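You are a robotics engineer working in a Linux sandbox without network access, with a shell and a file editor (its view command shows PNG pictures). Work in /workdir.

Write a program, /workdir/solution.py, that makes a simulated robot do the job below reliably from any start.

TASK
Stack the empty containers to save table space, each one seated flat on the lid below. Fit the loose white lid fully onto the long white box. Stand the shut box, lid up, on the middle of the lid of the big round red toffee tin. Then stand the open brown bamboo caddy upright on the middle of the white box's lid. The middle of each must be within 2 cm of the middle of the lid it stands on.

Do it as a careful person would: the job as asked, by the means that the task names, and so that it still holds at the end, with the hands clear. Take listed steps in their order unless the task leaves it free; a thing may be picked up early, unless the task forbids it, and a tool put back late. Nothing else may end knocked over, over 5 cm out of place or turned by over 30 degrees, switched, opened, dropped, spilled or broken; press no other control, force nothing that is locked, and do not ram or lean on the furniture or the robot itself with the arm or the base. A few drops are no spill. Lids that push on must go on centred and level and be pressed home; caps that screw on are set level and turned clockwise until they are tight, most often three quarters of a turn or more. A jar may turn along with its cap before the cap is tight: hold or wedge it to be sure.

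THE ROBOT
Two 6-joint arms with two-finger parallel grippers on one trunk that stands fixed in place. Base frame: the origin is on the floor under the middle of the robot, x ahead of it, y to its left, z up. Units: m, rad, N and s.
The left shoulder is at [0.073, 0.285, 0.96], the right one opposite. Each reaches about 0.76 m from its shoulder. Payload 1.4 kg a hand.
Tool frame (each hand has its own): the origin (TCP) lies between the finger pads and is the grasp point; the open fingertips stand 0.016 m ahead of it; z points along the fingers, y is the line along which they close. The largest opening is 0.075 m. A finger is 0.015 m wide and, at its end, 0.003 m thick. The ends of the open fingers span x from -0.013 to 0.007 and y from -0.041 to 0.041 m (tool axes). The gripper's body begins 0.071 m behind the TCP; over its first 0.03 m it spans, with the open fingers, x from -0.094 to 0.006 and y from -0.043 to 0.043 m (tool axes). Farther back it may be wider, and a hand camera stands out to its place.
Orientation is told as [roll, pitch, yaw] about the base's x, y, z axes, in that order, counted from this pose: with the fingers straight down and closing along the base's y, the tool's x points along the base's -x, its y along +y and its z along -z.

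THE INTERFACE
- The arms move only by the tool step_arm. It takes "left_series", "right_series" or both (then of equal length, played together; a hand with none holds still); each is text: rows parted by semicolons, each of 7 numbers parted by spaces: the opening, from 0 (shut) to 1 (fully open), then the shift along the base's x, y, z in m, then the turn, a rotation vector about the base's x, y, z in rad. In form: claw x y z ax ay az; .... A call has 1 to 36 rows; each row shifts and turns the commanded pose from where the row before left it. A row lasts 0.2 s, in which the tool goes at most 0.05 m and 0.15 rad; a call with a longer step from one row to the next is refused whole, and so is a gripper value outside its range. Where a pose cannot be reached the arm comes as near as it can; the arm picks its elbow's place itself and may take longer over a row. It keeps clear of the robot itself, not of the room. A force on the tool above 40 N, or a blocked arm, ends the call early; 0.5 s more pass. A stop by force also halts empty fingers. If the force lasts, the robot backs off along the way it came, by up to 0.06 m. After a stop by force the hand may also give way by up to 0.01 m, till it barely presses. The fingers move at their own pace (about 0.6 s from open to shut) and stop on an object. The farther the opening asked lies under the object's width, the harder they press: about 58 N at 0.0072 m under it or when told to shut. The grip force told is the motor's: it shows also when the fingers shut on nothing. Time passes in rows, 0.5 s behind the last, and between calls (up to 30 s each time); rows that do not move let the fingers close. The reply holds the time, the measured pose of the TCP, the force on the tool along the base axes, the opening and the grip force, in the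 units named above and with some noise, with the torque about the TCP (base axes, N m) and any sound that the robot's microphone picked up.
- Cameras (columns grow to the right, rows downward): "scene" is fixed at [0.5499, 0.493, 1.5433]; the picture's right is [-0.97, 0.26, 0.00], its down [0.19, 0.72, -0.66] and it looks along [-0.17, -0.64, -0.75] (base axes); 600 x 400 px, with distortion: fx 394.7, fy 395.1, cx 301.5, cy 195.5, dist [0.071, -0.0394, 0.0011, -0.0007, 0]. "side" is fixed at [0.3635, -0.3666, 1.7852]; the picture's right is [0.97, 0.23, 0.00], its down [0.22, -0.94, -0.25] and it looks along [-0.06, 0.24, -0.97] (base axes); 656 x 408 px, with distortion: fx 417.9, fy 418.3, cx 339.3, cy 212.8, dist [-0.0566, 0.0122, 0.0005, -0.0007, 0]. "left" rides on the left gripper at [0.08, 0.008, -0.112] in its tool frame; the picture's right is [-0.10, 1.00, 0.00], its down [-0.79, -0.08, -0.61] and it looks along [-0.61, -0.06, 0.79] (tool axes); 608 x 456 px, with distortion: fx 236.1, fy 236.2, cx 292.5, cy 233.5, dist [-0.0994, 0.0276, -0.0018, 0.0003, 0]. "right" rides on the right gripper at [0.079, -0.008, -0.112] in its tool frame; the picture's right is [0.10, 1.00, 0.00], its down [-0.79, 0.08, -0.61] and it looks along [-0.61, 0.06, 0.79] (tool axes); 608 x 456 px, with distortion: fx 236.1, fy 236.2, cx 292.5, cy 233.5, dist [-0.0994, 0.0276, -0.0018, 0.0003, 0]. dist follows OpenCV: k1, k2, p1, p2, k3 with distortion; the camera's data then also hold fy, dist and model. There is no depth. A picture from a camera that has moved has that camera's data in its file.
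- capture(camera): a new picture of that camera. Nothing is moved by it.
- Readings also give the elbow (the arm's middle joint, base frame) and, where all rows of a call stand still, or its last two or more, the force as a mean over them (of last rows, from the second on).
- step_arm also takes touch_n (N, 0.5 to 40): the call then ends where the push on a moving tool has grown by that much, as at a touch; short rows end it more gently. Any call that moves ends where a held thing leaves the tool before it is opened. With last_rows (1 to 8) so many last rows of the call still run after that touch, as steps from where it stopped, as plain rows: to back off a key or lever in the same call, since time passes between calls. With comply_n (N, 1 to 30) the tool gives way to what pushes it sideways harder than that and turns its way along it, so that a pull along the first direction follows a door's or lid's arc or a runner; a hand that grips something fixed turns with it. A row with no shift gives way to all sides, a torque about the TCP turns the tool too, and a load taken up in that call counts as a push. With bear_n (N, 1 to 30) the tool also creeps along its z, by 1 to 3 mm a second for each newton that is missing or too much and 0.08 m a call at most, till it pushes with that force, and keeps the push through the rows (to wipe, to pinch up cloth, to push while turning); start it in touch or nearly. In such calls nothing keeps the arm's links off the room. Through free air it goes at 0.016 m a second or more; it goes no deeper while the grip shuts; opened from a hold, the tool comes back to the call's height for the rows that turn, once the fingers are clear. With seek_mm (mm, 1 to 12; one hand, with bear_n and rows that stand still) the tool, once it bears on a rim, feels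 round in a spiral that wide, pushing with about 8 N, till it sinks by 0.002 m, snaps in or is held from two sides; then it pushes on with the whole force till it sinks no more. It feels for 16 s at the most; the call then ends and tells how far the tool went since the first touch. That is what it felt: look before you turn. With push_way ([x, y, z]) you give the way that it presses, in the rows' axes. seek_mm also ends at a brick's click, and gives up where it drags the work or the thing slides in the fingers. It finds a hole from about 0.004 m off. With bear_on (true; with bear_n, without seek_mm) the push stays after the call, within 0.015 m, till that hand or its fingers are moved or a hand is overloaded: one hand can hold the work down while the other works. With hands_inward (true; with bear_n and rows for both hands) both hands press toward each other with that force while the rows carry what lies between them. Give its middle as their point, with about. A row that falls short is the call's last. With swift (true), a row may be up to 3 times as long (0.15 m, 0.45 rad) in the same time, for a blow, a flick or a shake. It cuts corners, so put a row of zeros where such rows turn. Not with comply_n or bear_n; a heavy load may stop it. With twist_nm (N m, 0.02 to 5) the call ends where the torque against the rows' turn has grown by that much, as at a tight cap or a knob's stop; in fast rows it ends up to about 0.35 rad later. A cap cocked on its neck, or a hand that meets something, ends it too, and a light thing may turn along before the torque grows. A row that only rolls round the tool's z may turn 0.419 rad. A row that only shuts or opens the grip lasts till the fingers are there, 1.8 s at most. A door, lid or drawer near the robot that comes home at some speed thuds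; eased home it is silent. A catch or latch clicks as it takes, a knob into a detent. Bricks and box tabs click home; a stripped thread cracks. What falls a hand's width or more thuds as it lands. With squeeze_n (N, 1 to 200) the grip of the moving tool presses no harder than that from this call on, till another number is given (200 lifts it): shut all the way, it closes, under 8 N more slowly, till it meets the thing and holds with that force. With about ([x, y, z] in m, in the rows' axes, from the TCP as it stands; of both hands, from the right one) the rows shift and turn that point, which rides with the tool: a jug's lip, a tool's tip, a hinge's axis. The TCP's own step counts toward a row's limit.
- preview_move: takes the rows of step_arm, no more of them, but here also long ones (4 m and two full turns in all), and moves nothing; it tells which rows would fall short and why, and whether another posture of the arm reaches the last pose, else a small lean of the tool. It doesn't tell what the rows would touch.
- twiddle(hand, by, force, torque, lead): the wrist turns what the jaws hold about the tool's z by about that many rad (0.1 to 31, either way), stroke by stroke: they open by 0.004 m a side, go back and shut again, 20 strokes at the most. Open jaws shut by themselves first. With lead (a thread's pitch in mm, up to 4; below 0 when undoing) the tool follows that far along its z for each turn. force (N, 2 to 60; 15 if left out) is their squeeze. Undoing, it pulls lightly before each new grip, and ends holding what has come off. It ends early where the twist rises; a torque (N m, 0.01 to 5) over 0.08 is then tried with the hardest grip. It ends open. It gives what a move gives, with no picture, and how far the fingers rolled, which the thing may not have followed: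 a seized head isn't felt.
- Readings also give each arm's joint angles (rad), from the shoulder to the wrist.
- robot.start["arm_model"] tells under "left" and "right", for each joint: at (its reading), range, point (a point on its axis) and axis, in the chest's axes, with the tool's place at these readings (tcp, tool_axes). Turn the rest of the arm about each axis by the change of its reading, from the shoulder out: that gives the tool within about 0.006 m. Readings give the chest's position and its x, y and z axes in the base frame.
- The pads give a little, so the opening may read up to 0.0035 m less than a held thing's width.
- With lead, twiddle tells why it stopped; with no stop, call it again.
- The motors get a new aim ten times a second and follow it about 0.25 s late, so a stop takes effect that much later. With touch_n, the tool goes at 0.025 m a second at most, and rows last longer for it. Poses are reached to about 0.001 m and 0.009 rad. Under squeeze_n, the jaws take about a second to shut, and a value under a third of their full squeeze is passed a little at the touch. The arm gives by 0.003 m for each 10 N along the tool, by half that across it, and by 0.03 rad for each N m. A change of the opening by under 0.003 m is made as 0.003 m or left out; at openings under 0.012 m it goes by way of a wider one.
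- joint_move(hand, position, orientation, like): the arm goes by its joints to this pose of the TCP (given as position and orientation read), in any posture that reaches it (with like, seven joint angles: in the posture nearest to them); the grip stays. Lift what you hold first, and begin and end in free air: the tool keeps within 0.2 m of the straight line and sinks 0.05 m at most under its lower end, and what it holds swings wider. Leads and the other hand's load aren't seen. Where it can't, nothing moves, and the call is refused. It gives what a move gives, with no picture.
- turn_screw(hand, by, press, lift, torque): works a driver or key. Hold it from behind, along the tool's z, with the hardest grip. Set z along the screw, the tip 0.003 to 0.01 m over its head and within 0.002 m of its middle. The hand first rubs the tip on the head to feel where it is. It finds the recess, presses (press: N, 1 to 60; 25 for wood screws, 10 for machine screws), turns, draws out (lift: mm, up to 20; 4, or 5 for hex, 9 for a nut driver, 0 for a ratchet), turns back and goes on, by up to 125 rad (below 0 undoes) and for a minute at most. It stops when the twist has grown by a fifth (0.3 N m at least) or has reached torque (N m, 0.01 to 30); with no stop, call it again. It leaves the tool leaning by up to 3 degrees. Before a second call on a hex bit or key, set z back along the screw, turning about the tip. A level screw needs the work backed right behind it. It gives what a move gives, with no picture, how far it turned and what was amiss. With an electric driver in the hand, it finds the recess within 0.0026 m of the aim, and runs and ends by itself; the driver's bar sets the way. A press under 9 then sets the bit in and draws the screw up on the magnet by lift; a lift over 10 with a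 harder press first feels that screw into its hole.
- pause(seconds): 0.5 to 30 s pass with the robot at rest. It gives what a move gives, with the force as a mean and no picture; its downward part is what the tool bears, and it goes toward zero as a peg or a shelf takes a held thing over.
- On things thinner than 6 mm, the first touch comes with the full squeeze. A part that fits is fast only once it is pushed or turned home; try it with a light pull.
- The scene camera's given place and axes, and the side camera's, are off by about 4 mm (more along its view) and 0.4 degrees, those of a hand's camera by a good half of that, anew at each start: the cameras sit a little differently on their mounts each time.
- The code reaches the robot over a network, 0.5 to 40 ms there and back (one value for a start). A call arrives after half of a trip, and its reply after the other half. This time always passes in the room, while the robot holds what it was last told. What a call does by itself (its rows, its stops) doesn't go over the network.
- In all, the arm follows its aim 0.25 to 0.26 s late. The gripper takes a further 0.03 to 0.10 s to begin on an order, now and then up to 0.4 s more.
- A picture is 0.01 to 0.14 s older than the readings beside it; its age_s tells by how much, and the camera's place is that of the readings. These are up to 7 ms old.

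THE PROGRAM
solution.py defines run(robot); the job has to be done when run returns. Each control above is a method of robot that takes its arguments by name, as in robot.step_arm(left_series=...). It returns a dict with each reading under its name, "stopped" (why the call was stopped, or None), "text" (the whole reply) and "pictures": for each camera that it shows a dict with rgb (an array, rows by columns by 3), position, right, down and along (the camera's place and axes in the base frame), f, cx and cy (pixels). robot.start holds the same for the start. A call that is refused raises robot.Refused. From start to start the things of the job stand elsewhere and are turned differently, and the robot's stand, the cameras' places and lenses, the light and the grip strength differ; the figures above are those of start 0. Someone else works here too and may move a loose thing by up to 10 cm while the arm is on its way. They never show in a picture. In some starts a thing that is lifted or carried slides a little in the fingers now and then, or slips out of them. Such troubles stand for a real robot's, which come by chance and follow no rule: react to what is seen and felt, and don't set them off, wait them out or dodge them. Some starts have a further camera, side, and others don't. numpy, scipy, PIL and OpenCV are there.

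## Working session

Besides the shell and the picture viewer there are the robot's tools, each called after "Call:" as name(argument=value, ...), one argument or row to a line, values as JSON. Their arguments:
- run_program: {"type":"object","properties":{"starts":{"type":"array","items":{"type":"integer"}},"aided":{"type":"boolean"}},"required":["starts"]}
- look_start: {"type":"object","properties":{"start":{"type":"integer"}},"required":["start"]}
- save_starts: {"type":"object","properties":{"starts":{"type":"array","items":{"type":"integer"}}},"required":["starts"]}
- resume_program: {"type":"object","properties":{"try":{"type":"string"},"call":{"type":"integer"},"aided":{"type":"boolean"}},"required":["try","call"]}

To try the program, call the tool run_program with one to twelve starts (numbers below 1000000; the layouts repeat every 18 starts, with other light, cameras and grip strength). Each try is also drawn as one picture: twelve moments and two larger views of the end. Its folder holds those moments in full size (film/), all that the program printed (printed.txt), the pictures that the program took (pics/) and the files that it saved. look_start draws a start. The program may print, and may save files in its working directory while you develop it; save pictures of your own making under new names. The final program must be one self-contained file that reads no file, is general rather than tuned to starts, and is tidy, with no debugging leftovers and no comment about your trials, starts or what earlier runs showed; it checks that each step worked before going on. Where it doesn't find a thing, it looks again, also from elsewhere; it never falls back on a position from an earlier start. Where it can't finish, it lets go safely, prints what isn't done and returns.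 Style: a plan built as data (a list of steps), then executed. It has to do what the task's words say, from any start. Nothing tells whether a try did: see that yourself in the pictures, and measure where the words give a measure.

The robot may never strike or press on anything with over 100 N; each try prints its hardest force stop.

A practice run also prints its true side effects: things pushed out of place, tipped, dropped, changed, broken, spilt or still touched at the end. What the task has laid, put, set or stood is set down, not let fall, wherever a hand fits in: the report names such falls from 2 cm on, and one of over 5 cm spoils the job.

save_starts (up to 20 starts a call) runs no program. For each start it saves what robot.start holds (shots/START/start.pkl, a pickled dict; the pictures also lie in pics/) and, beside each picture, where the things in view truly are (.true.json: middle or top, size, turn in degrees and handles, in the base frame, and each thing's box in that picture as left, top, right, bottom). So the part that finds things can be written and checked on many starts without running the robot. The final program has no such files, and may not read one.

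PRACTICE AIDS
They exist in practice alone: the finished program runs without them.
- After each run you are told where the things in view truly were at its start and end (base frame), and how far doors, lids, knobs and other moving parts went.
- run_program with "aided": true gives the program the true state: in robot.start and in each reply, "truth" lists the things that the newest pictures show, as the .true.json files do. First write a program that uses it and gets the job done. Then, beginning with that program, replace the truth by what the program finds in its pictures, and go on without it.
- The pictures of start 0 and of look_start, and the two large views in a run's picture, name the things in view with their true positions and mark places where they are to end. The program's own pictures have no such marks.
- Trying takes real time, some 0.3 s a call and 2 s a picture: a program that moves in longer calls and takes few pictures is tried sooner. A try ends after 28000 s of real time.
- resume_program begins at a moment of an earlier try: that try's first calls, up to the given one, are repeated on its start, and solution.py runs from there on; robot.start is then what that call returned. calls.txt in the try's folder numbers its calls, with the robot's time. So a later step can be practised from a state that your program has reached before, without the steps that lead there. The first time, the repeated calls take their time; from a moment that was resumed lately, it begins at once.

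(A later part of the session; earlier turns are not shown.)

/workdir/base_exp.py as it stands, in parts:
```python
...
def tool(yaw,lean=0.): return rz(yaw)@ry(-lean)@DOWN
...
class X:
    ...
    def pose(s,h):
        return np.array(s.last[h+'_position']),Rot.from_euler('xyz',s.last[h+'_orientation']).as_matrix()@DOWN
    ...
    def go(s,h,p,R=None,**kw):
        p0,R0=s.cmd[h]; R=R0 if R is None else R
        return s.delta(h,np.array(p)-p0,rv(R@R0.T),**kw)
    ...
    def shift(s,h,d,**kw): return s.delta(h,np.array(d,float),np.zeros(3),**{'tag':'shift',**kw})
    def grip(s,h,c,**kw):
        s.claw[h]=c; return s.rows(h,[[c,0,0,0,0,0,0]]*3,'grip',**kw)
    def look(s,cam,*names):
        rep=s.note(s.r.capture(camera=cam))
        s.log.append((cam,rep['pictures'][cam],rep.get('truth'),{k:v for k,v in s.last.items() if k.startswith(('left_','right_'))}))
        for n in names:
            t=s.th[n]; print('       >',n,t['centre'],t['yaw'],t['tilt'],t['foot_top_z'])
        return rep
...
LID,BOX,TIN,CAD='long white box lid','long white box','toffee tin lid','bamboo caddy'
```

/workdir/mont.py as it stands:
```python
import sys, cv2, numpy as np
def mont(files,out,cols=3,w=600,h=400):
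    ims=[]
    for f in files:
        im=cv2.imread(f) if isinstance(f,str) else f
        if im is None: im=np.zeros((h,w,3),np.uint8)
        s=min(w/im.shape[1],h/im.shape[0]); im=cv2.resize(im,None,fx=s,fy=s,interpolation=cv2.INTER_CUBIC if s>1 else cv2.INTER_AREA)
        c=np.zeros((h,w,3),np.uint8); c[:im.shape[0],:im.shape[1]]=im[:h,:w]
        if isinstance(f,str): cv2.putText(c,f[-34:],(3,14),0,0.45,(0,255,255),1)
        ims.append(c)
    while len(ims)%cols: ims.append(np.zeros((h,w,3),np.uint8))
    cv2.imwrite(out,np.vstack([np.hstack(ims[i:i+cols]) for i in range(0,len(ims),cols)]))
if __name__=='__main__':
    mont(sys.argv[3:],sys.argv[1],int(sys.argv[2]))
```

```bash
cd /workdir; cat $(ls -d runs/* | tail -1)/printed.txt | cut -c1-190
```

```text
grip     t=37.3 [0.513, -0.2496, 0.8019] [0.001, -0.002, 1.583] lag [ 1.6 -1.3 -2.7] F [-0.27, 0.62, 0.92] gap 0.075 0.0  
shift    t=38.2 [0.5102, -0.2505, 0.8608] [0.017, 0.002, 1.583] lag [ -1.2  -2.2 -13.8] F [1.6, 0.6, -2.4] gap 0.075 0.1  
       > long white box lid [0.507, -0.243, 0.796] -91.0 0 [0.787, 0.805]
       > long white box [0.507, -0.243, 0.776] -91.0 0 [0.75, 0.802]
========= 0 0 20
go       t=39.1 [0.5062, -0.2475, 0.8594] [0.012, 0.002, 1.559] lag [ -0.8  -4.5 -11.6] F [4.3, 0.3, 0.0] gap 0.075 0.0  
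go       t=40.2 [0.5097, -0.247, 0.8452] [-0.012, -0.003, 1.559] lag [ 2.7 -4.  -0.8] F [-0.6, -0.8, 1.4] gap 0.075 0.1  
fine     t=41.2 [0.5079, -0.2433, 0.8306] [-0.005, -0.004, 1.551] lag [ 3.6 -4.3 -1.2] F [3.0, -0.6, 1.4] gap 0.075 0.2  
fine     t=41.9 [0.5053, -0.2433, 0.8204] [0.004, -0.002, 1.551] lag [ 1.9 -4.6 -1.8] F [0.7, -0.2, 0.9] gap 0.075 0.1  
fine     t=42.8 [0.5067, -0.2423, 0.8016] [0.004, 0.0, 1.553] lag [ 1.6 -3.9 -1.2] F [-1.6, -1.2, 1.3] gap 0.075 0.2  
fine     t=43.7 [0.5069, -0.2423, 0.7835] [0.004, 0.0, 1.553] lag [ 1.5 -3.2 -0.7] F [-0.4, -0.1, 1.7] gap 0.075 0.0  
fine     t=44.6 [0.5077, -0.2425, 0.7715] [-0.005, 0.002, 1.553] lag [ 2.2 -2.7 -0.2] F [1.8, 0.5, 1.9] gap 0.075 0.1  
       > long white box lid [0.507, -0.243, 0.796] -91.0 0 [0.787, 0.805]
       > long white box [0.507, -0.243, 0.776] -91.0 0 [0.75, 0.802]
grip     t=46.6 [0.5068, -0.2425, 0.7702] [-0.002, 0.002, 1.557] lag [ 1.3 -2.7 -1.5] F [-1.91, -0.87, 1.75] gap 0.0634 16.4  
       > long white box lid [0.505, -0.243, 0.796] -92.0 0 [0.787, 0.805]
       > long white box [0.505, -0.243, 0.776] -92.0 0 [0.75, 0.802]
shift    t=47.9 [0.5007, -0.2436, 0.7737] [0.024, 0.007, 1.558] lag [ -4.8  -3.8 -16. ] F [1.8, -0.1, -2.9] gap 0.0634 16.0  
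       > long white box lid [0.5, -0.244, 0.798] -92.0 2 [0.788, 0.809]
       > long white box [0.499, -0.244, 0.777] -92.0 1 [0.75, 0.803]
shift    t=49.6 [0.5069, -0.2443, 0.7704] [-0.003, 0.002, 1.555] lag [ 1.4 -4.5 -1.3] F [1.9, 0.6, 0.3] gap 0.0634 16.2  
       > long white box lid [0.505, -0.243, 0.796] -92.0 0 [0.787, 0.805]
       > long white box [0.505, -0.243, 0.776] -92.0 0 [0.75, 0.802]
grip     t=50.9 [0.5067, -0.2432, 0.7703] [0.0, 0.004, 1.555] lag [ 1.2 -3.4 -1.4] F [-5.36, -1.05, 1.5] gap 0.075 0.1  ['heard: snap']
shift    t=52.4 [0.5049, -0.2433, 0.8464] [0.026, 0.009, 1.557] lag [ -0.6  -3.5 -15.3] F [0.6, 0.0, -1.6] gap 0.075 0.1  
       > long white box lid [0.502, -0.243, 0.796] -93.0 0 [0.787, 0.805]
       > long white box [0.502, -0.243, 0.776] -93.0 0 [0.75, 0.802]
========= 20 0 20
go       t=53.6 [0.5016, -0.2456, 0.8592] [0.018, -0.344, 1.515] lag [ -0.4  -2.6 -11.8] F [2.2, 0.7, -0.5] gap 0.075 0.1  
go       t=54.7 [0.5062, -0.2463, 0.8456] [-0.014, -0.347, 1.525] lag [ 4.2 -3.3 -0.4] F [3.0, 0.3, 1.4] gap 0.075 0.0  
fine     t=55.6 [0.4998, -0.2441, 0.8301] [0.0, -0.349, 1.524] lag [ 2.  -4.4 -1.3] F [3.6, 0.5, 1.9] gap 0.075 0.1  
fine     t=56.3 [0.5032, -0.2438, 0.8223] [-0.003, -0.351, 1.515] lag [ 3.2 -5.2  0. ] F [-3.3, -0.6, 2.6] gap 0.075 0.0  
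fine     t=57.5 [0.5007, -0.2433, 0.7995] [0.011, -0.351, 1.513] lag [ 1.9 -5.5 -1.5] F [0.0, 0.1, 1.6] gap 0.075 0.1  
fine     t=58.4 [0.5034, -0.241, 0.7852] [-0.005, -0.352, 1.519] lag [ 3.3 -3.5  0.7] F [-0.8, -2.2, 1.1] gap 0.075 0.0  
fine     t=59.3 [0.5019, -0.2425, 0.7702] [-0.002, -0.351, 1.519] lag [ 3.2 -3.  -0.1] F [3.3, 0.4, 0.5] gap 0.075 0.0  
       > long white box lid [0.502, -0.243, 0.796] -93.0 0 [0.787, 0.805]
       > long white box [0.502, -0.243, 0.776] -93.0 0 [0.75, 0.802]
grip     t=61.2 [0.5016, -0.2423, 0.7693] [0.0, -0.353, 1.522] lag [ 2.9 -2.8 -1. ] F [-2.63, -0.16, 1.21] gap 0.0642 16.3  
       > long white box lid [0.5, -0.243, 0.796] -94.0 0 [0.787, 0.805]
       > long white box [0.5, -0.243, 0.776] -94.0 0 [0.75, 0.802]
shift    t=62.6 [0.4948, -0.2421, 0.7734] [0.031, -0.348, 1.513] lag [ -3.9  -2.6 -14.9] F [1.0, 0.0, -2.9] gap 0.0642 16.9  
       > long white box lid [0.494, -0.244, 0.799] -94.0 2 [0.789, 0.809]
       > long white box [0.493, -0.244, 0.779] -94.0 2 [0.752, 0.806]
shift    t=64.9 [0.5011, -0.2414, 0.7696] [0.002, -0.351, 1.524] lag [ 2.4 -1.9 -0.7] F [2.9, -0.1, 0.9] gap 0.064 16.2  
       > long white box lid [0.5, -0.243, 0.796] -94.0 0 [0.787, 0.805]
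       > long white box [0.5, -0.243, 0.776] -94.0 0 [0.75, 0.802]
grip     t=66.3 [0.5014, -0.243, 0.7691] [0.0, -0.352, 1.52] lag [ 2.7 -3.5 -1.2] F [-0.51, 0.23, 1.13] gap 0.075 0.0  
shift    t=67.8 [0.4978, -0.2434, 0.8458] [0.032, -0.346, 1.51] lag [ -0.9  -3.9 -14.5] F [-0.5, 0.6, -1.9] gap 0.075 0.0  
       > long white box lid [0.496, -0.243, 0.796] -94.0 0 [0.787, 0.805]
       > long white box [0.496, -0.243, 0.776] -94.0 0 [0.75, 0.802]
========= 40 0.0 20
go       t=68.9 [0.496, -0.2477, 0.8599] [0.011, -0.693, 1.494] lag [  0.   -4.7 -11.1] F [1.4, 0.1, -1.7] gap 0.075 0.2  
go       t=70.0 [0.4974, -0.2474, 0.8459] [-0.021, -0.695, 1.515] lag [ 1.4 -4.4 -0.1] F [0.5, 0.9, 1.8] gap 0.075 0.0  
fine     t=71.1 [0.4959, -0.2444, 0.8287] [0.002, -0.698, 1.501] lag [ 1.3 -5.8 -2.4] F [-2.3, -0.9, 1.0] gap 0.075 0.0  
fine     t=71.8 [0.4974, -0.2419, 0.8224] [-0.003, -0.698, 1.507] lag [ 2.7 -4.7 -1. ] F [1.4, -1.5, 1.6] gap 0.075 0.0  
fine     t=73.0 [0.4963, -0.2433, 0.801] [0.002, -0.698, 1.499] lag [ 3. -5. -1.] F [0.4, -0.2, 2.1] gap 0.075 0.1  
fine     t=73.9 [0.4956, -0.2444, 0.7824] [0.005, -0.698, 1.498] lag [ 2.6 -6.4 -1.6] F [-1.7, -0.3, 1.5] gap 0.075 0.0  
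fine     t=74.8 [0.4976, -0.2429, 0.7712] [-0.007, -0.7, 1.501] lag [ 4.2 -6.3 -1.4] F [0.4, -0.4, 1.6] gap 0.075 0.1  
       > long white box lid [0.496, -0.243, 0.796] -94.0 0 [0.787, 0.805]
       > long white box [0.496, -0.243, 0.776] -94.0 0 [0.75, 0.802]
grip     t=76.9 [0.4961, -0.243, 0.7686] [-0.002, -0.7, 1.498] lag [ 2.7 -6.4 -4. ] F [-0.15, -0.33, 1.45] gap 0.0646 16.7  
       > long white box lid [0.496, -0.243, 0.796] -94.0 0 [0.787, 0.805]
       > long white box [0.495, -0.243, 0.776] -94.0 0 [0.75, 0.802]
shift    t=78.3 [0.4896, -0.241, 0.7752] [0.035, -0.7, 1.477] lag [ -3.8  -4.4 -15.4] F [5.2, -1.8, -3.0] gap 0.0646 15.7  
       > long white box lid [0.49, -0.242, 0.802] -94.0 2 [0.792, 0.812]
       > long white box [0.489, -0.242, 0.782] -94.0 2 [0.755, 0.809]
shift    t=79.9 [0.4939, -0.2412, 0.7691] [0.005, -0.7, 1.492] lag [ 0.5 -4.6 -3.5] F [-6.5, 0.0, 1.8] gap 0.0646 16.7  
       > long white box lid [0.494, -0.242, 0.797] -94.0 0 [0.787, 0.806]
       > long white box [0.493, -0.243, 0.777] -94.0 1 [0.75, 0.803]
grip     t=81.2 [0.4936, -0.2412, 0.7687] [0.007, -0.701, 1.493] lag [ 0.2 -4.6 -3.9] F [-3.38, 0.4, 1.13] gap 0.0745 0.1  
shift    t=82.8 [0.4917, -0.2419, 0.8492] [0.039, -0.702, 1.472] lag [ -1.7  -5.3 -13.4] F [-3.3, 0.6, -1.8] gap 0.0745 0.0  
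       > long white box lid [0.491, -0.242, 0.796] -94.0 0 [0.787, 0.805]
       > long white box [0.491, -0.242, 0.776] -94.0 0 [0.75, 0.802]
========= 40 -0.03 20
go       t=83.7 [0.4873, -0.2752, 0.8587] [0.025, -0.702, 1.484] lag [ -1.6  -3.3 -12.3] F [0.8, -0.1, -1.6] gap 0.0745 0.0  
go       t=84.8 [0.4914, -0.2757, 0.8474] [-0.015, -0.702, 1.51] lag [ 2.5 -3.8  1.4] F [-0.9, -0.3, 0.9] gap 0.0745 0.1  
fine     t=85.7 [0.4885, -0.2736, 0.8302] [-0.009, -0.7, 1.508] lag [ 2.1 -5.4  0.6] F [-1.3, -0.1, 1.3] gap 0.0745 0.1  
fine     t=86.5 [0.4885, -0.2709, 0.8192] [0.0, -0.7, 1.502] lag [ 1.7 -4.4 -1.2] F [-1.4, -0.9, 2.0] gap 0.0745 0.1  
fine     t=87.4 [0.4897, -0.2713, 0.8012] [0.0, -0.7, 1.502] lag [ 2.5 -3.8 -1. ] F [-0.3, -0.1, 1.1] gap 0.0745 0.0  
fine     t=88.4 [0.4881, -0.2715, 0.7825] [0.003, -0.7, 1.499] lag [ 1.7 -3.4 -1.5] F [-4.3, 0.7, 1.7] gap 0.0745 0.1  
fine     t=89.3 [0.4876, -0.2711, 0.7698] [0.014, -0.7, 1.494] lag [ 0.4 -2.5 -2.7] F [-3.5, 0.5, 3.3] gap 0.0745 0.0  
       > long white box lid [0.491, -0.242, 0.796] -94.0 0 [0.787, 0.805]
       > long white box [0.491, -0.242, 0.776] -94.0 0 [0.75, 0.802]
grip     t=91.1 [0.4888, -0.2717, 0.7693] [0.008, -0.696, 1.497] lag [ 1.6 -3.1 -3.2] F [-2.84, 0.39, 1.05] gap 0.0646 16.8  
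       > long white box lid [0.491, -0.242, 0.796] -94.0 0 [0.787, 0.805]
       > long white box [0.491, -0.242, 0.776] -94.0 0 [0.75, 0.802]
shift    t=92.4 [0.4856, -0.2721, 0.778] [0.033, -0.697, 1.478] lag [ -1.6  -3.5 -12.5] F [-2.0, 0.6, -0.7] gap 0.0646 16.9  
       > long white box lid [0.489, -0.242, 0.804] -94.0 1 [0.794, 0.814]
       > long white box [0.488, -0.242, 0.784] -94.0 1 [0.757, 0.811]
shift    t=93.8 [0.4899, -0.2735, 0.7705] [0.007, -0.691, 1.494] lag [ 2.7 -4.9 -2. ] F [1.3, -0.4, 0.3] gap 0.0646 16.1  
       > long white box lid [0.492, -0.243, 0.797] -94.0 0 [0.787, 0.806]
       > long white box [0.492, -0.243, 0.777] -94.0 0 [0.75, 0.803]
grip     t=95.1 [0.4901, -0.2727, 0.7702] [0.005, -0.691, 1.497] lag [ 2.9 -4.1 -2.3] F [-0.97, -0.09, 1.48] gap 0.0745 0.1  
shift    t=96.6 [0.4851, -0.2721, 0.8481] [0.039, -0.691, 1.473] lag [ -2.1  -3.5 -14.4] F [1.0, -0.4, -2.4] gap 0.0745 0.1  
       > long white box lid [0.488, -0.242, 0.796] -96.0 0 [0.787, 0.805]
       > long white box [0.488, -0.242, 0.776] -96.0 0 [0.75, 0.802]
========= 40 -0.045 20
go       t=97.5 [0.4851, -0.2901, 0.8587] [0.005, -0.698, 1.47] lag [  1.8  -3.3 -12.3] F [4.6, -0.7, -0.6] gap 0.0745 0.1  
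go       t=98.7 [0.4854, -0.2899, 0.8457] [-0.017, -0.696, 1.485] lag [ 2.1 -3.1 -0.3] F [-0.4, 1.3, 1.1] gap 0.0745 0.1  
fine     t=99.6 [0.4817, -0.2881, 0.8309] [-0.004, -0.696, 1.464] lag [ 0.5 -4.5 -0.4] F [-2.2, 1.4, 1.8] gap 0.0745 0.1  
fine     t=100.5 [0.4836, -0.2877, 0.8216] [-0.002, -0.703, 1.463] lag [ 0.8 -5.4  0.2] F [-1.1, 0.6, 2.4] gap 0.0745 0.0  
fine     t=101.6 [0.4914, -0.2866, 0.8015] [-0.032, -0.709, 1.491] lag [ 8.9 -5.3  0.7] F [0.4, -0.7, 0.9] gap 0.0745 0.0  
fine     t=102.7 [0.4785, -0.2862, 0.7828] [0.025, -0.7, 1.454] lag [ 4.1 -4.7  0.5] F [-0.9, -0.5, 2.2] gap 0.0745 0.1  
fine     t=103.7 [0.4823, -0.2853, 0.7706] [0.009, -0.698, 1.456] lag [ 3.1 -3.3  0.1] F [3.0, -1.3, 0.4] gap 0.0745 0.1  
       > long white box lid [0.487, -0.24, 0.796] -96.0 0 [0.787, 0.805]
       > long white box [0.487, -0.24, 0.776] -96.0 0 [0.75, 0.802]
grip     t=105.5 [0.4817, -0.2855, 0.7697] [0.013, -0.698, 1.452] lag [ 2.5 -3.5 -0.8] F [0.47, -0.34, 1.27] gap 0.065 16.3  
       > long white box lid [0.487, -0.24, 0.796] -96.0 0 [0.787, 0.805]
       > long white box [0.487, -0.24, 0.776] -96.0 0 [0.75, 0.802]
shift    t=107.3 [0.4764, -0.2858, 0.7754] [0.051, -0.689, 1.43] lag [ -2.8  -3.8 -13.1] F [-4.1, 0.1, -1.8] gap 0.065 16.3  
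       > long white box lid [0.483, -0.24, 0.801] -96.0 2 [0.79, 0.811]
       > long white box [0.482, -0.24, 0.781] -96.0 2 [0.753, 0.808]
shift    t=108.9 [0.4824, -0.2873, 0.7698] [0.009, -0.693, 1.454] lag [ 3.2 -5.3 -0.7] F [-0.1, 1.0, 2.6] gap 0.065 16.0  
       > long white box lid [0.487, -0.24, 0.796] -96.0 0 [0.787, 0.805]
       > long white box [0.487, -0.241, 0.776] -96.0 0 [0.75, 0.802]
grip     t=110.3 [0.4827, -0.2862, 0.7698] [0.009, -0.693, 1.456] lag [ 3.5 -4.2 -0.7] F [0.94, -0.64, 1.38] gap 0.075 0.0  
shift    t=111.8 [0.4765, -0.2828, 0.8476] [0.044, -0.693, 1.433] lag [ -2.7  -0.8 -12.9] F [-1.4, -1.8, -2.9] gap 0.075 0.0  
       > long white box lid [0.484, -0.239, 0.796] -98.0 0 [0.787, 0.805]
       > long white box [0.483, -0.24, 0.776] -98.0 0 [0.75, 0.802]
```

```bash
cd /workdir; cat > e6.py <<'E'
def run(robot):
    x=X(robot); h='right'
    def pull():
        x.shift(h,[0,0,0.035],step=0.01); x.look(h,LID,BOX)
        x.shift(h,[0,0,-0.035],step=0.005); x.look(h,LID,BOX)
    x.grip(h,0,squeeze_n=20)
    for i in range(12):
        rep=x.shift(h,[0,0,-0.003],step=0.003); x.look(h,LID,BOX)
        if 'snap' in rep['text']: break
    print(rep['text'])
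    x.shift(h,[0,0,0.003*(i+1)],step=0.005)
    pull()
E
cat base_exp.py e6.py > solution.py
```

```text
(no output)
```

Call:
resume_program(
  try="005_start1",
  call=45,
  aided=true,
)

```text
start 1: the program ran to its end; ended at 46 s after 18 calls; force stops 0; side effects: long box/cap is still touched; picture: runs/007_start1/film.png
truly, at the start (base frame, m): long white box middle [0.503, -0.249, 0.776], turned -90.0 degrees; toffee tin lid middle [0.55, 0.0, 0.82], turned -90.0 degrees; bamboo caddy middle [0.512, 0.248, 0.818], turned 90.0 degrees; long white box lid middle [0.37, -0.18, 0.759], turned -90.0 degrees; toffee tin middle [0.55, 0.0, 0.788], turned -90.0 degrees; postal scale tare button middle [0.594, -0.435, 0.769], slid to -0.0 (shut 0.0, open 0.002); postal scale middle [0.68, -0.38, 0.759], turned -90.0 degrees
truly, at the end (base frame, m): long white box middle [0.512, -0.243, 0.777], turned -91.0 degrees; toffee tin lid middle [0.55, 0.0, 0.82], turned -90.0 degrees; bamboo caddy middle [0.512, 0.248, 0.818], turned 90.0 degrees; long white box lid middle [0.512, -0.243, 0.796], turned -91.0 degrees; postal scale tare button middle [0.594, -0.435, 0.769], slid to -0.0 (shut 0.0, open 0.002); postal scale middle [0.68, -0.38, 0.759], turned -90.0 degrees; toffee tin middle [0.55, 0.0, 0.788], turned -90.0 degrees; pen middle [0.615, -0.525, 0.755], turned -30.0 degrees; small chain bell clapper middle [0.763, -0.034, 0.753], turned to 0.0 degrees (shut -26.0, open 26.0); small chain bell middle [0.776, -0.031, 0.756], turned to -0.2 degrees (shut 0.0, open 360.0); makeup brush middle [0.84, -0.27, 0.766], turned -10.0 degrees; medium chain bell clapper middle [0.836, -0.055, 0.754], turned to 0.0 degrees (shut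 -25.0, open 25.0); tiny chain bell middle [0.725, 0.067, 0.756], turned to 0.0 degrees (shut 0.0, open 360.0); medium chain bell middle [0.85, -0.053, 0.757], turned to -1.3 degrees (shut 0.0, open 360.0); bead chain middle [0.892, -0.127, 0.758], turned -90.0 degrees; large chain bell middle [0.883, -0.076, 0.759], turned to 0.3 degrees (shut 0.0, open 360.0)
truly, parts that move: postal scale tare button slides from 0 (shut) to 2 (open) mm: -0 at the start, -0 to -0 on the way, -0 at the end; small chain bell clapper turns from -26 (shut) to 26 (open) degrees: 0 at the start, 0 to 0 on the way, 0 at the end; small chain bell turns from 0 (shut) to 360 (open) degrees: -0.2 at the start, -0.2 to -0.2 on the way, -0.2 at the end; medium chain bell clapper turns from -25 (shut) to 25 (open) degrees: 0 at the start, 0 to 0 on the way, 0 at the end; tiny chain bell turns from 0 (shut) to 360 (open) degrees: 0 at the start, 0 to 0 on the way, 0 at the end; medium chain bell turns from 0 (shut) to 360 (open) degrees: -1.3 at the start, -1.3 to -1.3 on the way, -1.3 at the end; large chain bell turns from 0 (shut) to 360 (open) degrees: 0.3 at the start, 0.3 to 0.3 on the way, 0.3 at the end
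.5123, -0.2482, 0.8037] [0.005, 0.004, 1.585] lag [0.9 0.1 8.1] F [0.3, 0.8, 4.9] gap 0.066 23.4  
       > long white box lid [0.51, -0.243, 0.796] -90.0 0 [0.786, 0.805]
       > long white box [0.509, -0.243, 0.776] -90.0 0 [0.75, 0.802]
shift    t=39.2 [0.5123, -0.2479, 0.8035] [0.005, 0.004, 1.585] lag [ 0.9  0.4 10.9] F [0.0, 0.2, 5.6] gap 0.066 22.6  
       > long white box lid [0.51, -0.243, 0.796] -90.0 0 [0.786, 0.805]
       > long white box [0.509, -0.243, 0.776] -90.0 0 [0.75, 0.802]
shift    t=40.0 [0.5123, -0.248, 0.8028] [0.005, 0.004, 1.585] lag [ 0.9  0.3 13.2] F [-0.2, 0.2, 6.6] gap 0.066 22.4  
       > long white box lid [0.51, -0.243, 0.795] -90.0 0 [0.786, 0.805]
       > long white box [0.509, -0.243, 0.776] -90.0 0 [0.75, 0.802]
shift    t=40.7 [0.5123, -0.2479, 0.8023] [0.003, 0.004, 1.585] lag [ 0.9  0.4 15.7] F [-1.2, -0.8, 7.6] gap 0.066 22.6  ['heard: snap']
       > long white box lid [0.51, -0.243, 0.795] -91.0 0 [0.785, 0.804]
       > long white box [0.51, -0.243, 0.776] -90.0 0 [0.75, 0.802]
clock: 40.7
left_position: [0.3223, 0.0949, 0.9696]
left_orientation: [0.002, -0.007, 0.002]
left_ft_force: [-0.6, 0.7, -0.2]
left_torque: [0.04, -0.01, 0.0]
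left_finger_gap: 0.075
left_grip_force: 0.1
left_joint angles: [0.592, 0.368, 0.0, 1.426, 1.342, 1.576, 0.593]
left_elbow: [0.1558, 0.2361, 1.2059]
right_position: [0.5123, -0.2479, 0.8023]
right_orientation: [0.003, 0.004, 1.585]
right_ft_force: [-1.2, -0.8, 7.6]
right_torque: [0.12, 0.06, 0.03]
right_finger_gap: 0.066
right_grip_force: 22.6
right_joint angles: [0.211, 0.89, 0.0, 1.26, 0.997, 1.573, -1.374]
right_elbow: [0.2799, -0.253, 1.126]
right joints allow a turn about the tool's z of: [3.491, -0.524]
chest position: [-0.0001, -0.0001, 0.9602]
chest axes: [[1.0, 0.0, 0.0002], [0.0, 1.0, -0.0001], [-0.0002, 0.0001, 1.0]]
heard: snap
shift    t=42.0 [0.5124, -0.248, 0.8033] [0.005, 0.004, 1.585] lag [ 1.   0.3 -1.3] F [-3.8, 0.5, 1.2] gap 0.066 22.6  
shift    t=43.4 [0.5087, -0.25, 0.8231] [0.033, 0.009, 1.585] lag [ -2.7  -1.7 -16.5] F [-3.6, -0.6, -2.7] gap 0.066 22.6  
       > long white box lid [0.506, -0.245, 0.814] -91.0 2 [0.803, 0.824]
       > long white box [0.506, -0.245, 0.795] -91.0 2 [0.768, 0.823]
shift    t=45.5 [0.5142, -0.2482, 0.8044] [-0.004, 0.0, 1.585] lag [ 2.8  0.1 -0.2] F [1.0, -0.1, 2.2] gap 0.066 22.6  
       > long white box lid [0.512, -0.243, 0.796] -91.0 0 [0.787, 0.805]
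       > long white box [0.512, -0.243, 0.777] -91.0 0 [0.751, 0.803]
```

```bash
cd /workdir; cat $(ls -d runs/* | tail -1)/printed.txt | cut -c1-190
```

```text
grip     t=36.3 [0.5113, -0.2483, 0.8046] [0.008, 0.004, 1.585] lag [-0.1  0.   0. ] F [-4.55, -0.77, 1.43] gap 0.066 22.2  
shift    t=37.0 [0.5122, -0.2482, 0.8044] [0.007, 0.004, 1.585] lag [0.8 0.1 2.8] F [-7.4, -0.6, 2.5] gap 0.066 22.8  
       > long white box lid [0.509, -0.243, 0.796] -90.0 0 [0.787, 0.806]
       > long white box [0.509, -0.243, 0.776] -90.0 0 [0.75, 0.802]
shift    t=37.8 [0.5125, -0.2479, 0.8043] [0.005, 0.004, 1.585] lag [1.1 0.4 5.7] F [0.5, 0.0, 2.1] gap 0.066 22.9  
       > long white box lid [0.51, -0.243, 0.796] -90.0 0 [0.787, 0.805]
       > long white box [0.509, -0.243, 0.776] -90.0 0 [0.75, 0.802]
shift    t=38.5 [0.5123, -0.2482, 0.8037] [0.005, 0.004, 1.585] lag [0.9 0.1 8.1] F [0.3, 0.8, 4.9] gap 0.066 23.4  
       > long white box lid [0.51, -0.243, 0.796] -90.0 0 [0.786, 0.805]
       > long white box [0.509, -0.243, 0.776] -90.0 0 [0.75, 0.802]
shift    t=39.2 [0.5123, -0.2479, 0.8035] [0.005, 0.004, 1.585] lag [ 0.9  0.4 10.9] F [0.0, 0.2, 5.6] gap 0.066 22.6  
       > long white box lid [0.51, -0.243, 0.796] -90.0 0 [0.786, 0.805]
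       > long white box [0.509, -0.243, 0.776] -90.0 0 [0.75, 0.802]
shift    t=40.0 [0.5123, -0.248, 0.8028] [0.005, 0.004, 1.585] lag [ 0.9  0.3 13.2] F [-0.2, 0.2, 6.6] gap 0.066 22.4  
       > long white box lid [0.51, -0.243, 0.795] -90.0 0 [0.786, 0.805]
       > long white box [0.509, -0.243, 0.776] -90.0 0 [0.75, 0.802]
shift    t=40.7 [0.5123, -0.2479, 0.8023] [0.003, 0.004, 1.585] lag [ 0.9  0.4 15.7] F [-1.2, -0.8, 7.6] gap 0.066 22.6  ['heard: snap']
       > long white box lid [0.51, -0.243, 0.795] -91.0 0 [0.785, 0.804]
       > long white box [0.51, -0.243, 0.776] -90.0 0 [0.75, 0.802]
clock: 40.7
left_position: [0.3223, 0.0949, 0.9696]
left_orientation: [0.002, -0.007, 0.002]
left_ft_force: [-0.6, 0.7, -0.2]
left_torque: [0.04, -0.01, 0.0]
left_finger_gap: 0.075
left_grip_force: 0.1
left_joint angles: [0.592, 0.368, 0.0, 1.426, 1.342, 1.576, 0.593]
left_elbow: [0.1558, 0.2361, 1.2059]
right_position: [0.5123, -0.2479, 0.8023]
right_orientation: [0.003, 0.004, 1.585]
right_ft_force: [-1.2, -0.8, 7.6]
right_torque: [0.12, 0.06, 0.03]
right_finger_gap: 0.066
right_grip_force: 22.6
right_joint angles: [0.211, 0.89, 0.0, 1.26, 0.997, 1.573, -1.374]
right_elbow: [0.2799, -0.253, 1.126]
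right joints allow a turn about the tool's z of: [3.491, -0.524]
chest position: [-0.0001, -0.0001, 0.9602]
chest axes: [[1.0, 0.0, 0.0002], [0.0, 1.0, -0.0001], [-0.0002, 0.0001, 1.0]]
heard: snap
shift    t=42.0 [0.5124, -0.248, 0.8033] [0.005, 0.004, 1.585] lag [ 1.   0.3 -1.3] F [-3.8, 0.5, 1.2] gap 0.066 22.6  
shift    t=43.4 [0.5087, -0.25, 0.8231] [0.033, 0.009, 1.585] lag [ -2.7  -1.7 -16.5] F [-3.6, -0.6, -2.7] gap 0.066 22.6  
       > long white box lid [0.506, -0.245, 0.814] -91.0 2 [0.803, 0.824]
       > long white box [0.506, -0.245, 0.795] -91.0 2 [0.768, 0.823]
shift    t=45.5 [0.5142, -0.2482, 0.8044] [-0.004, 0.0, 1.585] lag [ 2.8  0.1 -0.2] F [1.0, -0.1, 2.2] gap 0.066 22.6  
       > long white box lid [0.512, -0.243, 0.796] -91.0 0 [0.787, 0.805]
       > long white box [0.512, -0.243, 0.777] -91.0 0 [0.751, 0.803]
```

```bash
cd /workdir; cat > kin2.py <<'E'
def ik(hand,p,R):
    s=1 if hand=='left' else -1
    W=p-0.1663*R[:,2]-0.044*R[:,0]-np.array([0.06,0.3*s,0.96])
    az=np.arctan2(W[1],W[0]); er=np.array([np.cos(az),np.sin(az),0]); et=np.array([-er[1],er[0],0])
    z=R[:,2]; side=np.arcsin(z@et); pitch=np.arctan2(-z[2],z@er)
    r=np.hypot(W[0],W[1])-0.02-0.074*np.cos(pitch); h=W[2]+0.074*np.sin(pitch)
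    d=np.hypot(r,h); a,b=0.264,0.2522
    dd=min(d,a+b-1e-6)
    bend=np.pi-np.arccos((a*a+b*b-dd*dd)/(2*a*b))
    q2=np.pi/2-np.arctan2(h,r)-np.arccos((a*a+dd*dd-b*b)/(2*a*dd))
    q3=bend+0.2402
    q4=pitch-(q2+q3-np.pi/2)
    x0=np.cross(et,np.cos(pitch)*er-np.sin(pitch)*np.array([0,0,1.]))
    roll=np.arctan2(R[:,0]@np.cross(z,x0),R[:,0]@x0)
    return d,np.array([az,q2,q3,q4,side,roll])
def fk(hand,q):
    s=1 if hand=='left' else -1
    az,q2,q3,q4,side,roll=q; pitch=q2+q3+q4-np.pi/2; a2=q2+q3-0.2402
    r=0.02+0.264*np.sin(q2)+0.2522*np.sin(a2)+0.074*np.cos(pitch); h=0.264*np.cos(q2)+0.2522*np.cos(a2)-0.074*np.sin(pitch)
    R=Rot.from_euler('ZYZX',[0,0,0,0][:3] if 0 else [0,0,0]).as_matrix() if 0 else (Rot.from_euler('ZY',[az,pitch])*Rot.from_euler('ZX',[side,roll])).as_matrix()@np.array([[0,0,1],[0,1,0],[-1,0,0.]])
    W=np.array([0.06+r*np.cos(az),0.3*s+r*np.sin(az),0.96+h])
    return W+0.1663*R[:,2]+0.044*R[:,0],R
E
cat > e7.py <<'E'
def run(robot):
    x=X(robot); show=x.show; x.show=lambda *a:None
    for h,s in (('right',-1),('left',1)):
        for p,R in (([0.36,0.33*s,0.93],tool(-70*s)),([0.5,0.36*s,0.91],tool(-80*s,10)),([0.56,0.12*s,1.03],tool(-20*s,45))):
            x.go(h,p,R); q0=ik(h,*x.cmd[h])[1]; out=[]
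            for j in range(6):
                lags=[]
                for dq in (0.05,-0.03,0.05):
                    q=q0.copy(); q[j]+=dq
                    x.go(h,*fk(h,q),step=0.004,wstep=0.012)
                    lags.append((ik(h,*x.pose(h))[1]-ik(h,*x.cmd[h])[1])[j]*1e3)
                out.append('%5.1f/%5.1f'%((lags[1]-lags[0])/2,(lags[1]-lags[2])/2))
            print(h,p,' | '.join(out))
        x.go(h,[0.3,0.4*s,0.98],tool(0))
    x.go('right',[0.45,-0.15,1.0],tool(0,0)); x.go('left',[0.45,0.0,1.03],tool(-90,45))
    x.look('left'); x.go('right',[0.45,-0.15,1.0],tool(90,0)); x.look('left'); x.look('scene')
    x.grip('right',0); x.look('left')
E
cat base_exp.py kin2.py e7.py > solution.py; python3 -c "
exec(open('solution.py').read())
p=np.array([.5,-.2,.9]);R=tool(70,20); q=ik('right',p,R)[1]; P,Q=fk('right',q); print(P-p,Q-R)"
```

```text
[0. 0. 0.] [[-0. -0.  0.]
 [-0.  0.  0.]
 [-0. -0. -0.]]
```

Call:
run_program(
  starts=[0,8],
  aided=true,
)

```text
start 0: the program ran to its end; ended at 249 s after 124 calls; force stops 0; side effects: none; picture: runs/008_start0/film.png
truly, at the start (base frame, m): long white box middle [0.456, -0.383, 0.776], turned -90.0 degrees; toffee tin lid middle [0.5, -0.05, 0.82], turned -90.0 degrees; bamboo caddy middle [0.456, 0.225, 0.818], turned 141.0 degrees; long white box lid middle [0.32, -0.23, 0.759], turned -90.0 degrees; toffee tin middle [0.5, -0.05, 0.788], turned -90.0 degrees; postal scale tare button middle [0.544, -0.485, 0.769], slid to -0.0 (shut 0.0, open 0.002); pen middle [0.565, -0.575, 0.755], turned -30.0 degrees
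truly, at the end (base frame, m): long white box middle [0.456, -0.383, 0.776], turned -90.0 degrees; toffee tin lid middle [0.5, -0.05, 0.82], turned -90.0 degrees; bamboo caddy middle [0.553, 0.228, 0.818], turned 137.0 degrees; long white box lid middle [0.32, -0.23, 0.759], turned -90.0 degrees; toffee tin middle [0.5, -0.05, 0.788], turned -90.0 degrees; tiny chain bell middle [0.675, 0.017, 0.756], turned to 0.0 degrees (shut 0.0, open 360.0); tiny string bell middle [0.663, 0.155, 0.761], turned to 0.1 degrees (shut 0.0, open 360.0); postal scale tare button middle [0.544, -0.485, 0.769], slid to -0.0 (shut 0.0, open 0.002); postal scale middle [0.63, -0.43, 0.759], turned -90.0 degrees; small chain bell clapper middle [0.713, -0.084, 0.753], turned to 0.0 degrees (shut -26.0, open 26.0); small chain bell middle [0.726, -0.081, 0.756], turned to -0.2 degrees (shut 0.0, open 360.0); mini cow bell clip jaw middle [0.804, 0.001, 0.793], turned to -0.0 degrees (shut 0.0, open 32.0); mini cow bell clip middle [0.809, 0.002, 0.787], turned to -0.6 degrees (shut -55.0, open 55.0); mini cow bell clip jaw middle [0.822, -0.036, 0.793], turned to -0.0 degrees (shut 0.0, open 32.0); medium chain bell clapper middle [0.786, -0.105, 0.754], turned to 0.0 degrees (shut -25.0, open 25.0); mini cow bell middle [0.807, 0.001, 0.762], turned -81.0 degrees
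truly, parts that move: postal scale tare button slides from 0 (shut) to 2 (open) mm: -0 at the start, -0 to -0 on the way, -0 at the end; small chain bell turns from 0 (shut) to 360 (open) degrees: -0.2 at the start, -0.2 to -0.2 on the way, -0.2 at the end; medium chain bell turns from 0 (shut) to 360 (open) degrees: -1.3 at the start, -1.3 to -1.3 on the way, -1.3 at the end; large chain bell turns from 0 (shut) to 360 (open) degrees: 0.3 at the start, 0.3 to 0.3 on the way, 0.3 at the end; tiny chain bell turns from 0 (shut) to 360 (open) degrees: 0 at the start, 0 to 0 on the way, 0 at the end; mini cow bell clip jaw turns from 0 (shut) to 32 (open) degrees: -0 at the start, -0 to -0 on the way, -0 at the end; mini cow bell clip jaw turns from 0 (shut) to 32 (open) degrees: -0 at the start, -0 to -0 on the way, -0 at the end; mini cow bell clip turns from -55 (shut) to 55 (open) degrees: -0.6 at the start, -0.6 to -0.6 on the way, -0.6 at the end
right [0.36, -0.33, 0.93]   3.4/  4.3 |   6.3/ 12.0 |   5.6/  4.3 |   7.3/  8.8 |   7.7/  7.6 |   8.6/ 11.6
right [0.5, -0.36, 0.91]   5.2/  4.8 |  14.1/ 13.0 |  10.4/ 12.4 |   1.0/  5.3 |   7.9/  8.0 |   3.4/  6.2
right [0.56, -0.12, 1.03]   3.4/  3.1 |  15.1/ 16.1 |   4.5/ -0.1 |  11.6/ 11.2 |   3.3/  8.8 |   7.0/  6.2
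left [0.36, 0.33, 0.93]   1.7/  4.5 |  11.8/ 11.2 |   5.4/  1.4 |   8.5/  9.1 |   6.2/  7.4 |   3.3/  7.0
left [0.5, 0.36, 0.91]   2.7/  2.1 |  10.3/ 12.2 |   6.2/  1.2 |   5.5/  3.1 |   5.1/  3.8 |   8.3/  5.8
left [0.56, 0.12, 1.03]   3.7/  4.5 |  15.9/ 12.7 |  10.3/ 11.2 |  12.1/ 11.9 |   5.3/  7.2 |   4.1/  4.7

start 8: the program ran to its end; ended at 250 s after 124 calls; force stops 0; side effects: none; picture: runs/008_start8/film.png
truly, at the start (base frame, m): long white box middle [0.472, -0.326, 0.776], turned -90.0 degrees; toffee tin lid middle [0.55, 0.0, 0.82], turned -90.0 degrees; bamboo caddy middle [0.369, 0.261, 0.818], turned -134.0 degrees; long white box lid middle [0.37, -0.18, 0.759], turned -90.0 degrees; toffee tin middle [0.55, 0.0, 0.788], turned -90.0 degrees; postal scale tare button middle [0.594, -0.435, 0.769], slid to -0.0 (shut 0.0, open 0.002)
truly, at the end (base frame, m): long white box middle [0.472, -0.326, 0.776], turned -90.0 degrees; toffee tin lid middle [0.55, 0.0, 0.82], turned -90.0 degrees; bamboo caddy middle [0.369, 0.261, 0.818], turned -134.0 degrees; long white box lid middle [0.37, -0.18, 0.759], turned -90.0 degrees; toffee tin middle [0.55, 0.0, 0.788], turned -90.0 degrees; postal scale tare button middle [0.594, -0.435, 0.769], slid to -0.0 (shut 0.0, open 0.002); postal scale middle [0.68, -0.38, 0.759], turned -90.0 degrees; tiny chain bell middle [0.725, 0.067, 0.756], turned to 0.0 degrees (shut 0.0, open 360.0); small chain bell clapper middle [0.763, -0.034, 0.753], turned to 0.0 degrees (shut -26.0, open 26.0); small chain bell middle [0.776, -0.031, 0.756], turned to -0.2 degrees (shut 0.0, open 360.0); tiny string bell middle [0.713, 0.204, 0.761], turned to 0.1 degrees (shut 0.0,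 open 360.0); pen middle [0.615, -0.525, 0.755], turned -30.0 degrees
truly, parts that move: postal scale tare button slides from 0 (shut) to 2 (open) mm: -0 at the start, -0 to -0 on the way, -0 at the end; small chain bell clapper turns from -26 (shut) to 26 (open) degrees: 0 at the start, 0 to 0 on the way, 0 at the end; small chain bell turns from 0 (shut) to 360 (open) degrees: -0.2 at the start, -0.2 to -0.2 on the way, -0.2 at the end; tiny chain bell turns from 0 (shut) to 360 (open) degrees: 0 at the start, 0 to 0 on the way, 0 at the end; medium chain bell clapper turns from -25 (shut) to 25 (open) degrees: 0 at the start, 0 to 0 on the way, 0 at the end; medium chain bell turns from 0 (shut) to 360 (open) degrees: -1.3 at the start, -1.3 to -1.3 on the way, -1.3 at the end; mini cow bell clip jaw turns from 0 (shut) to 32 (open) degrees: -0 at the start, -0 to -0 on the way, -0 at the end; mini cow bell clip jaw turns from 0 (shut) to 32 (open) degrees: -0 at the start, -0 to -0 on the way, -0 at the end
right [0.36, -0.33, 0.93]   3.1/  4.0 |   9.4/  8.2 |   5.5/  3.2 |   7.9/  4.6 |   7.8/  8.1 |   5.8/  7.3
right [0.5, -0.36, 0.91]   3.6/  2.3 |  17.1/ 17.2 |   6.1/  2.0 |   7.7/ 10.7 |   7.9/  7.3 |   2.2/  6.5
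right [0.56, -0.12, 1.03]   4.7/  5.7 |  14.0/ 19.5 |   2.3/  3.4 |   8.6/  4.4 |  11.4/ 11.6 |   5.9/  5.1
left [0.36, 0.33, 0.93]   1.6/  5.1 |   9.1/  9.9 |   7.9/  4.3 |   6.5/  1.8 |   5.1/  7.2 |   4.4/  7.4
left [0.5, 0.36, 0.91]   3.9/  3.6 |  16.6/ 19.1 |   9.0/  4.6 |   6.3/  8.2 |   5.6/  6.0 |   6.2/  4.8
left [0.56, 0.12, 1.03]   4.8/  4.9 |  17.7/ 16.4 |   5.4/  3.7 |  15.0/ 13.2 |   6.5/  7.0 |   9.3/  8.4
```

```bash
cd /workdir; for d in $(ls -d runs/* | tail -2); do echo $d; cat $d/printed.txt | cut -c1-190; done; d=$(ls -d runs/* | tail -1); python3 mont.py view/a.png 2 $(ls $d/pics/*.png | tail -4)
```

```text
runs/008_start0
right [0.36, -0.33, 0.93]   3.4/  4.3 |   6.3/ 12.0 |   5.6/  4.3 |   7.3/  8.8 |   7.7/  7.6 |   8.6/ 11.6
right [0.5, -0.36, 0.91]   5.2/  4.8 |  14.1/ 13.0 |  10.4/ 12.4 |   1.0/  5.3 |   7.9/  8.0 |   3.4/  6.2
right [0.56, -0.12, 1.03]   3.4/  3.1 |  15.1/ 16.1 |   4.5/ -0.1 |  11.6/ 11.2 |   3.3/  8.8 |   7.0/  6.2
left [0.36, 0.33, 0.93]   1.7/  4.5 |  11.8/ 11.2 |   5.4/  1.4 |   8.5/  9.1 |   6.2/  7.4 |   3.3/  7.0
left [0.5, 0.36, 0.91]   2.7/  2.1 |  10.3/ 12.2 |   6.2/  1.2 |   5.5/  3.1 |   5.1/  3.8 |   8.3/  5.8
left [0.56, 0.12, 1.03]   3.7/  4.5 |  15.9/ 12.7 |  10.3/ 11.2 |  12.1/ 11.9 |   5.3/  7.2 |   4.1/  4.7
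runs/008_start8
right [0.36, -0.33, 0.93]   3.1/  4.0 |   9.4/  8.2 |   5.5/  3.2 |   7.9/  4.6 |   7.8/  8.1 |   5.8/  7.3
right [0.5, -0.36, 0.91]   3.6/  2.3 |  17.1/ 17.2 |   6.1/  2.0 |   7.7/ 10.7 |   7.9/  7.3 |   2.2/  6.5
right [0.56, -0.12, 1.03]   4.7/  5.7 |  14.0/ 19.5 |   2.3/  3.4 |   8.6/  4.4 |  11.4/ 11.6 |   5.9/  5.1
left [0.36, 0.33, 0.93]   1.6/  5.1 |   9.1/  9.9 |   7.9/  4.3 |   6.5/  1.8 |   5.1/  7.2 |   4.4/  7.4
left [0.5, 0.36, 0.91]   3.9/  3.6 |  16.6/ 19.1 |   9.0/  4.6 |   6.3/  8.2 |   5.6/  6.0 |   6.2/  4.8
left [0.56, 0.12, 1.03]   4.8/  4.9 |  17.7/ 16.4 |   5.4/  3.7 |  15.0/ 13.2 |   6.5/  7.0 |   9.3/  8.4
```

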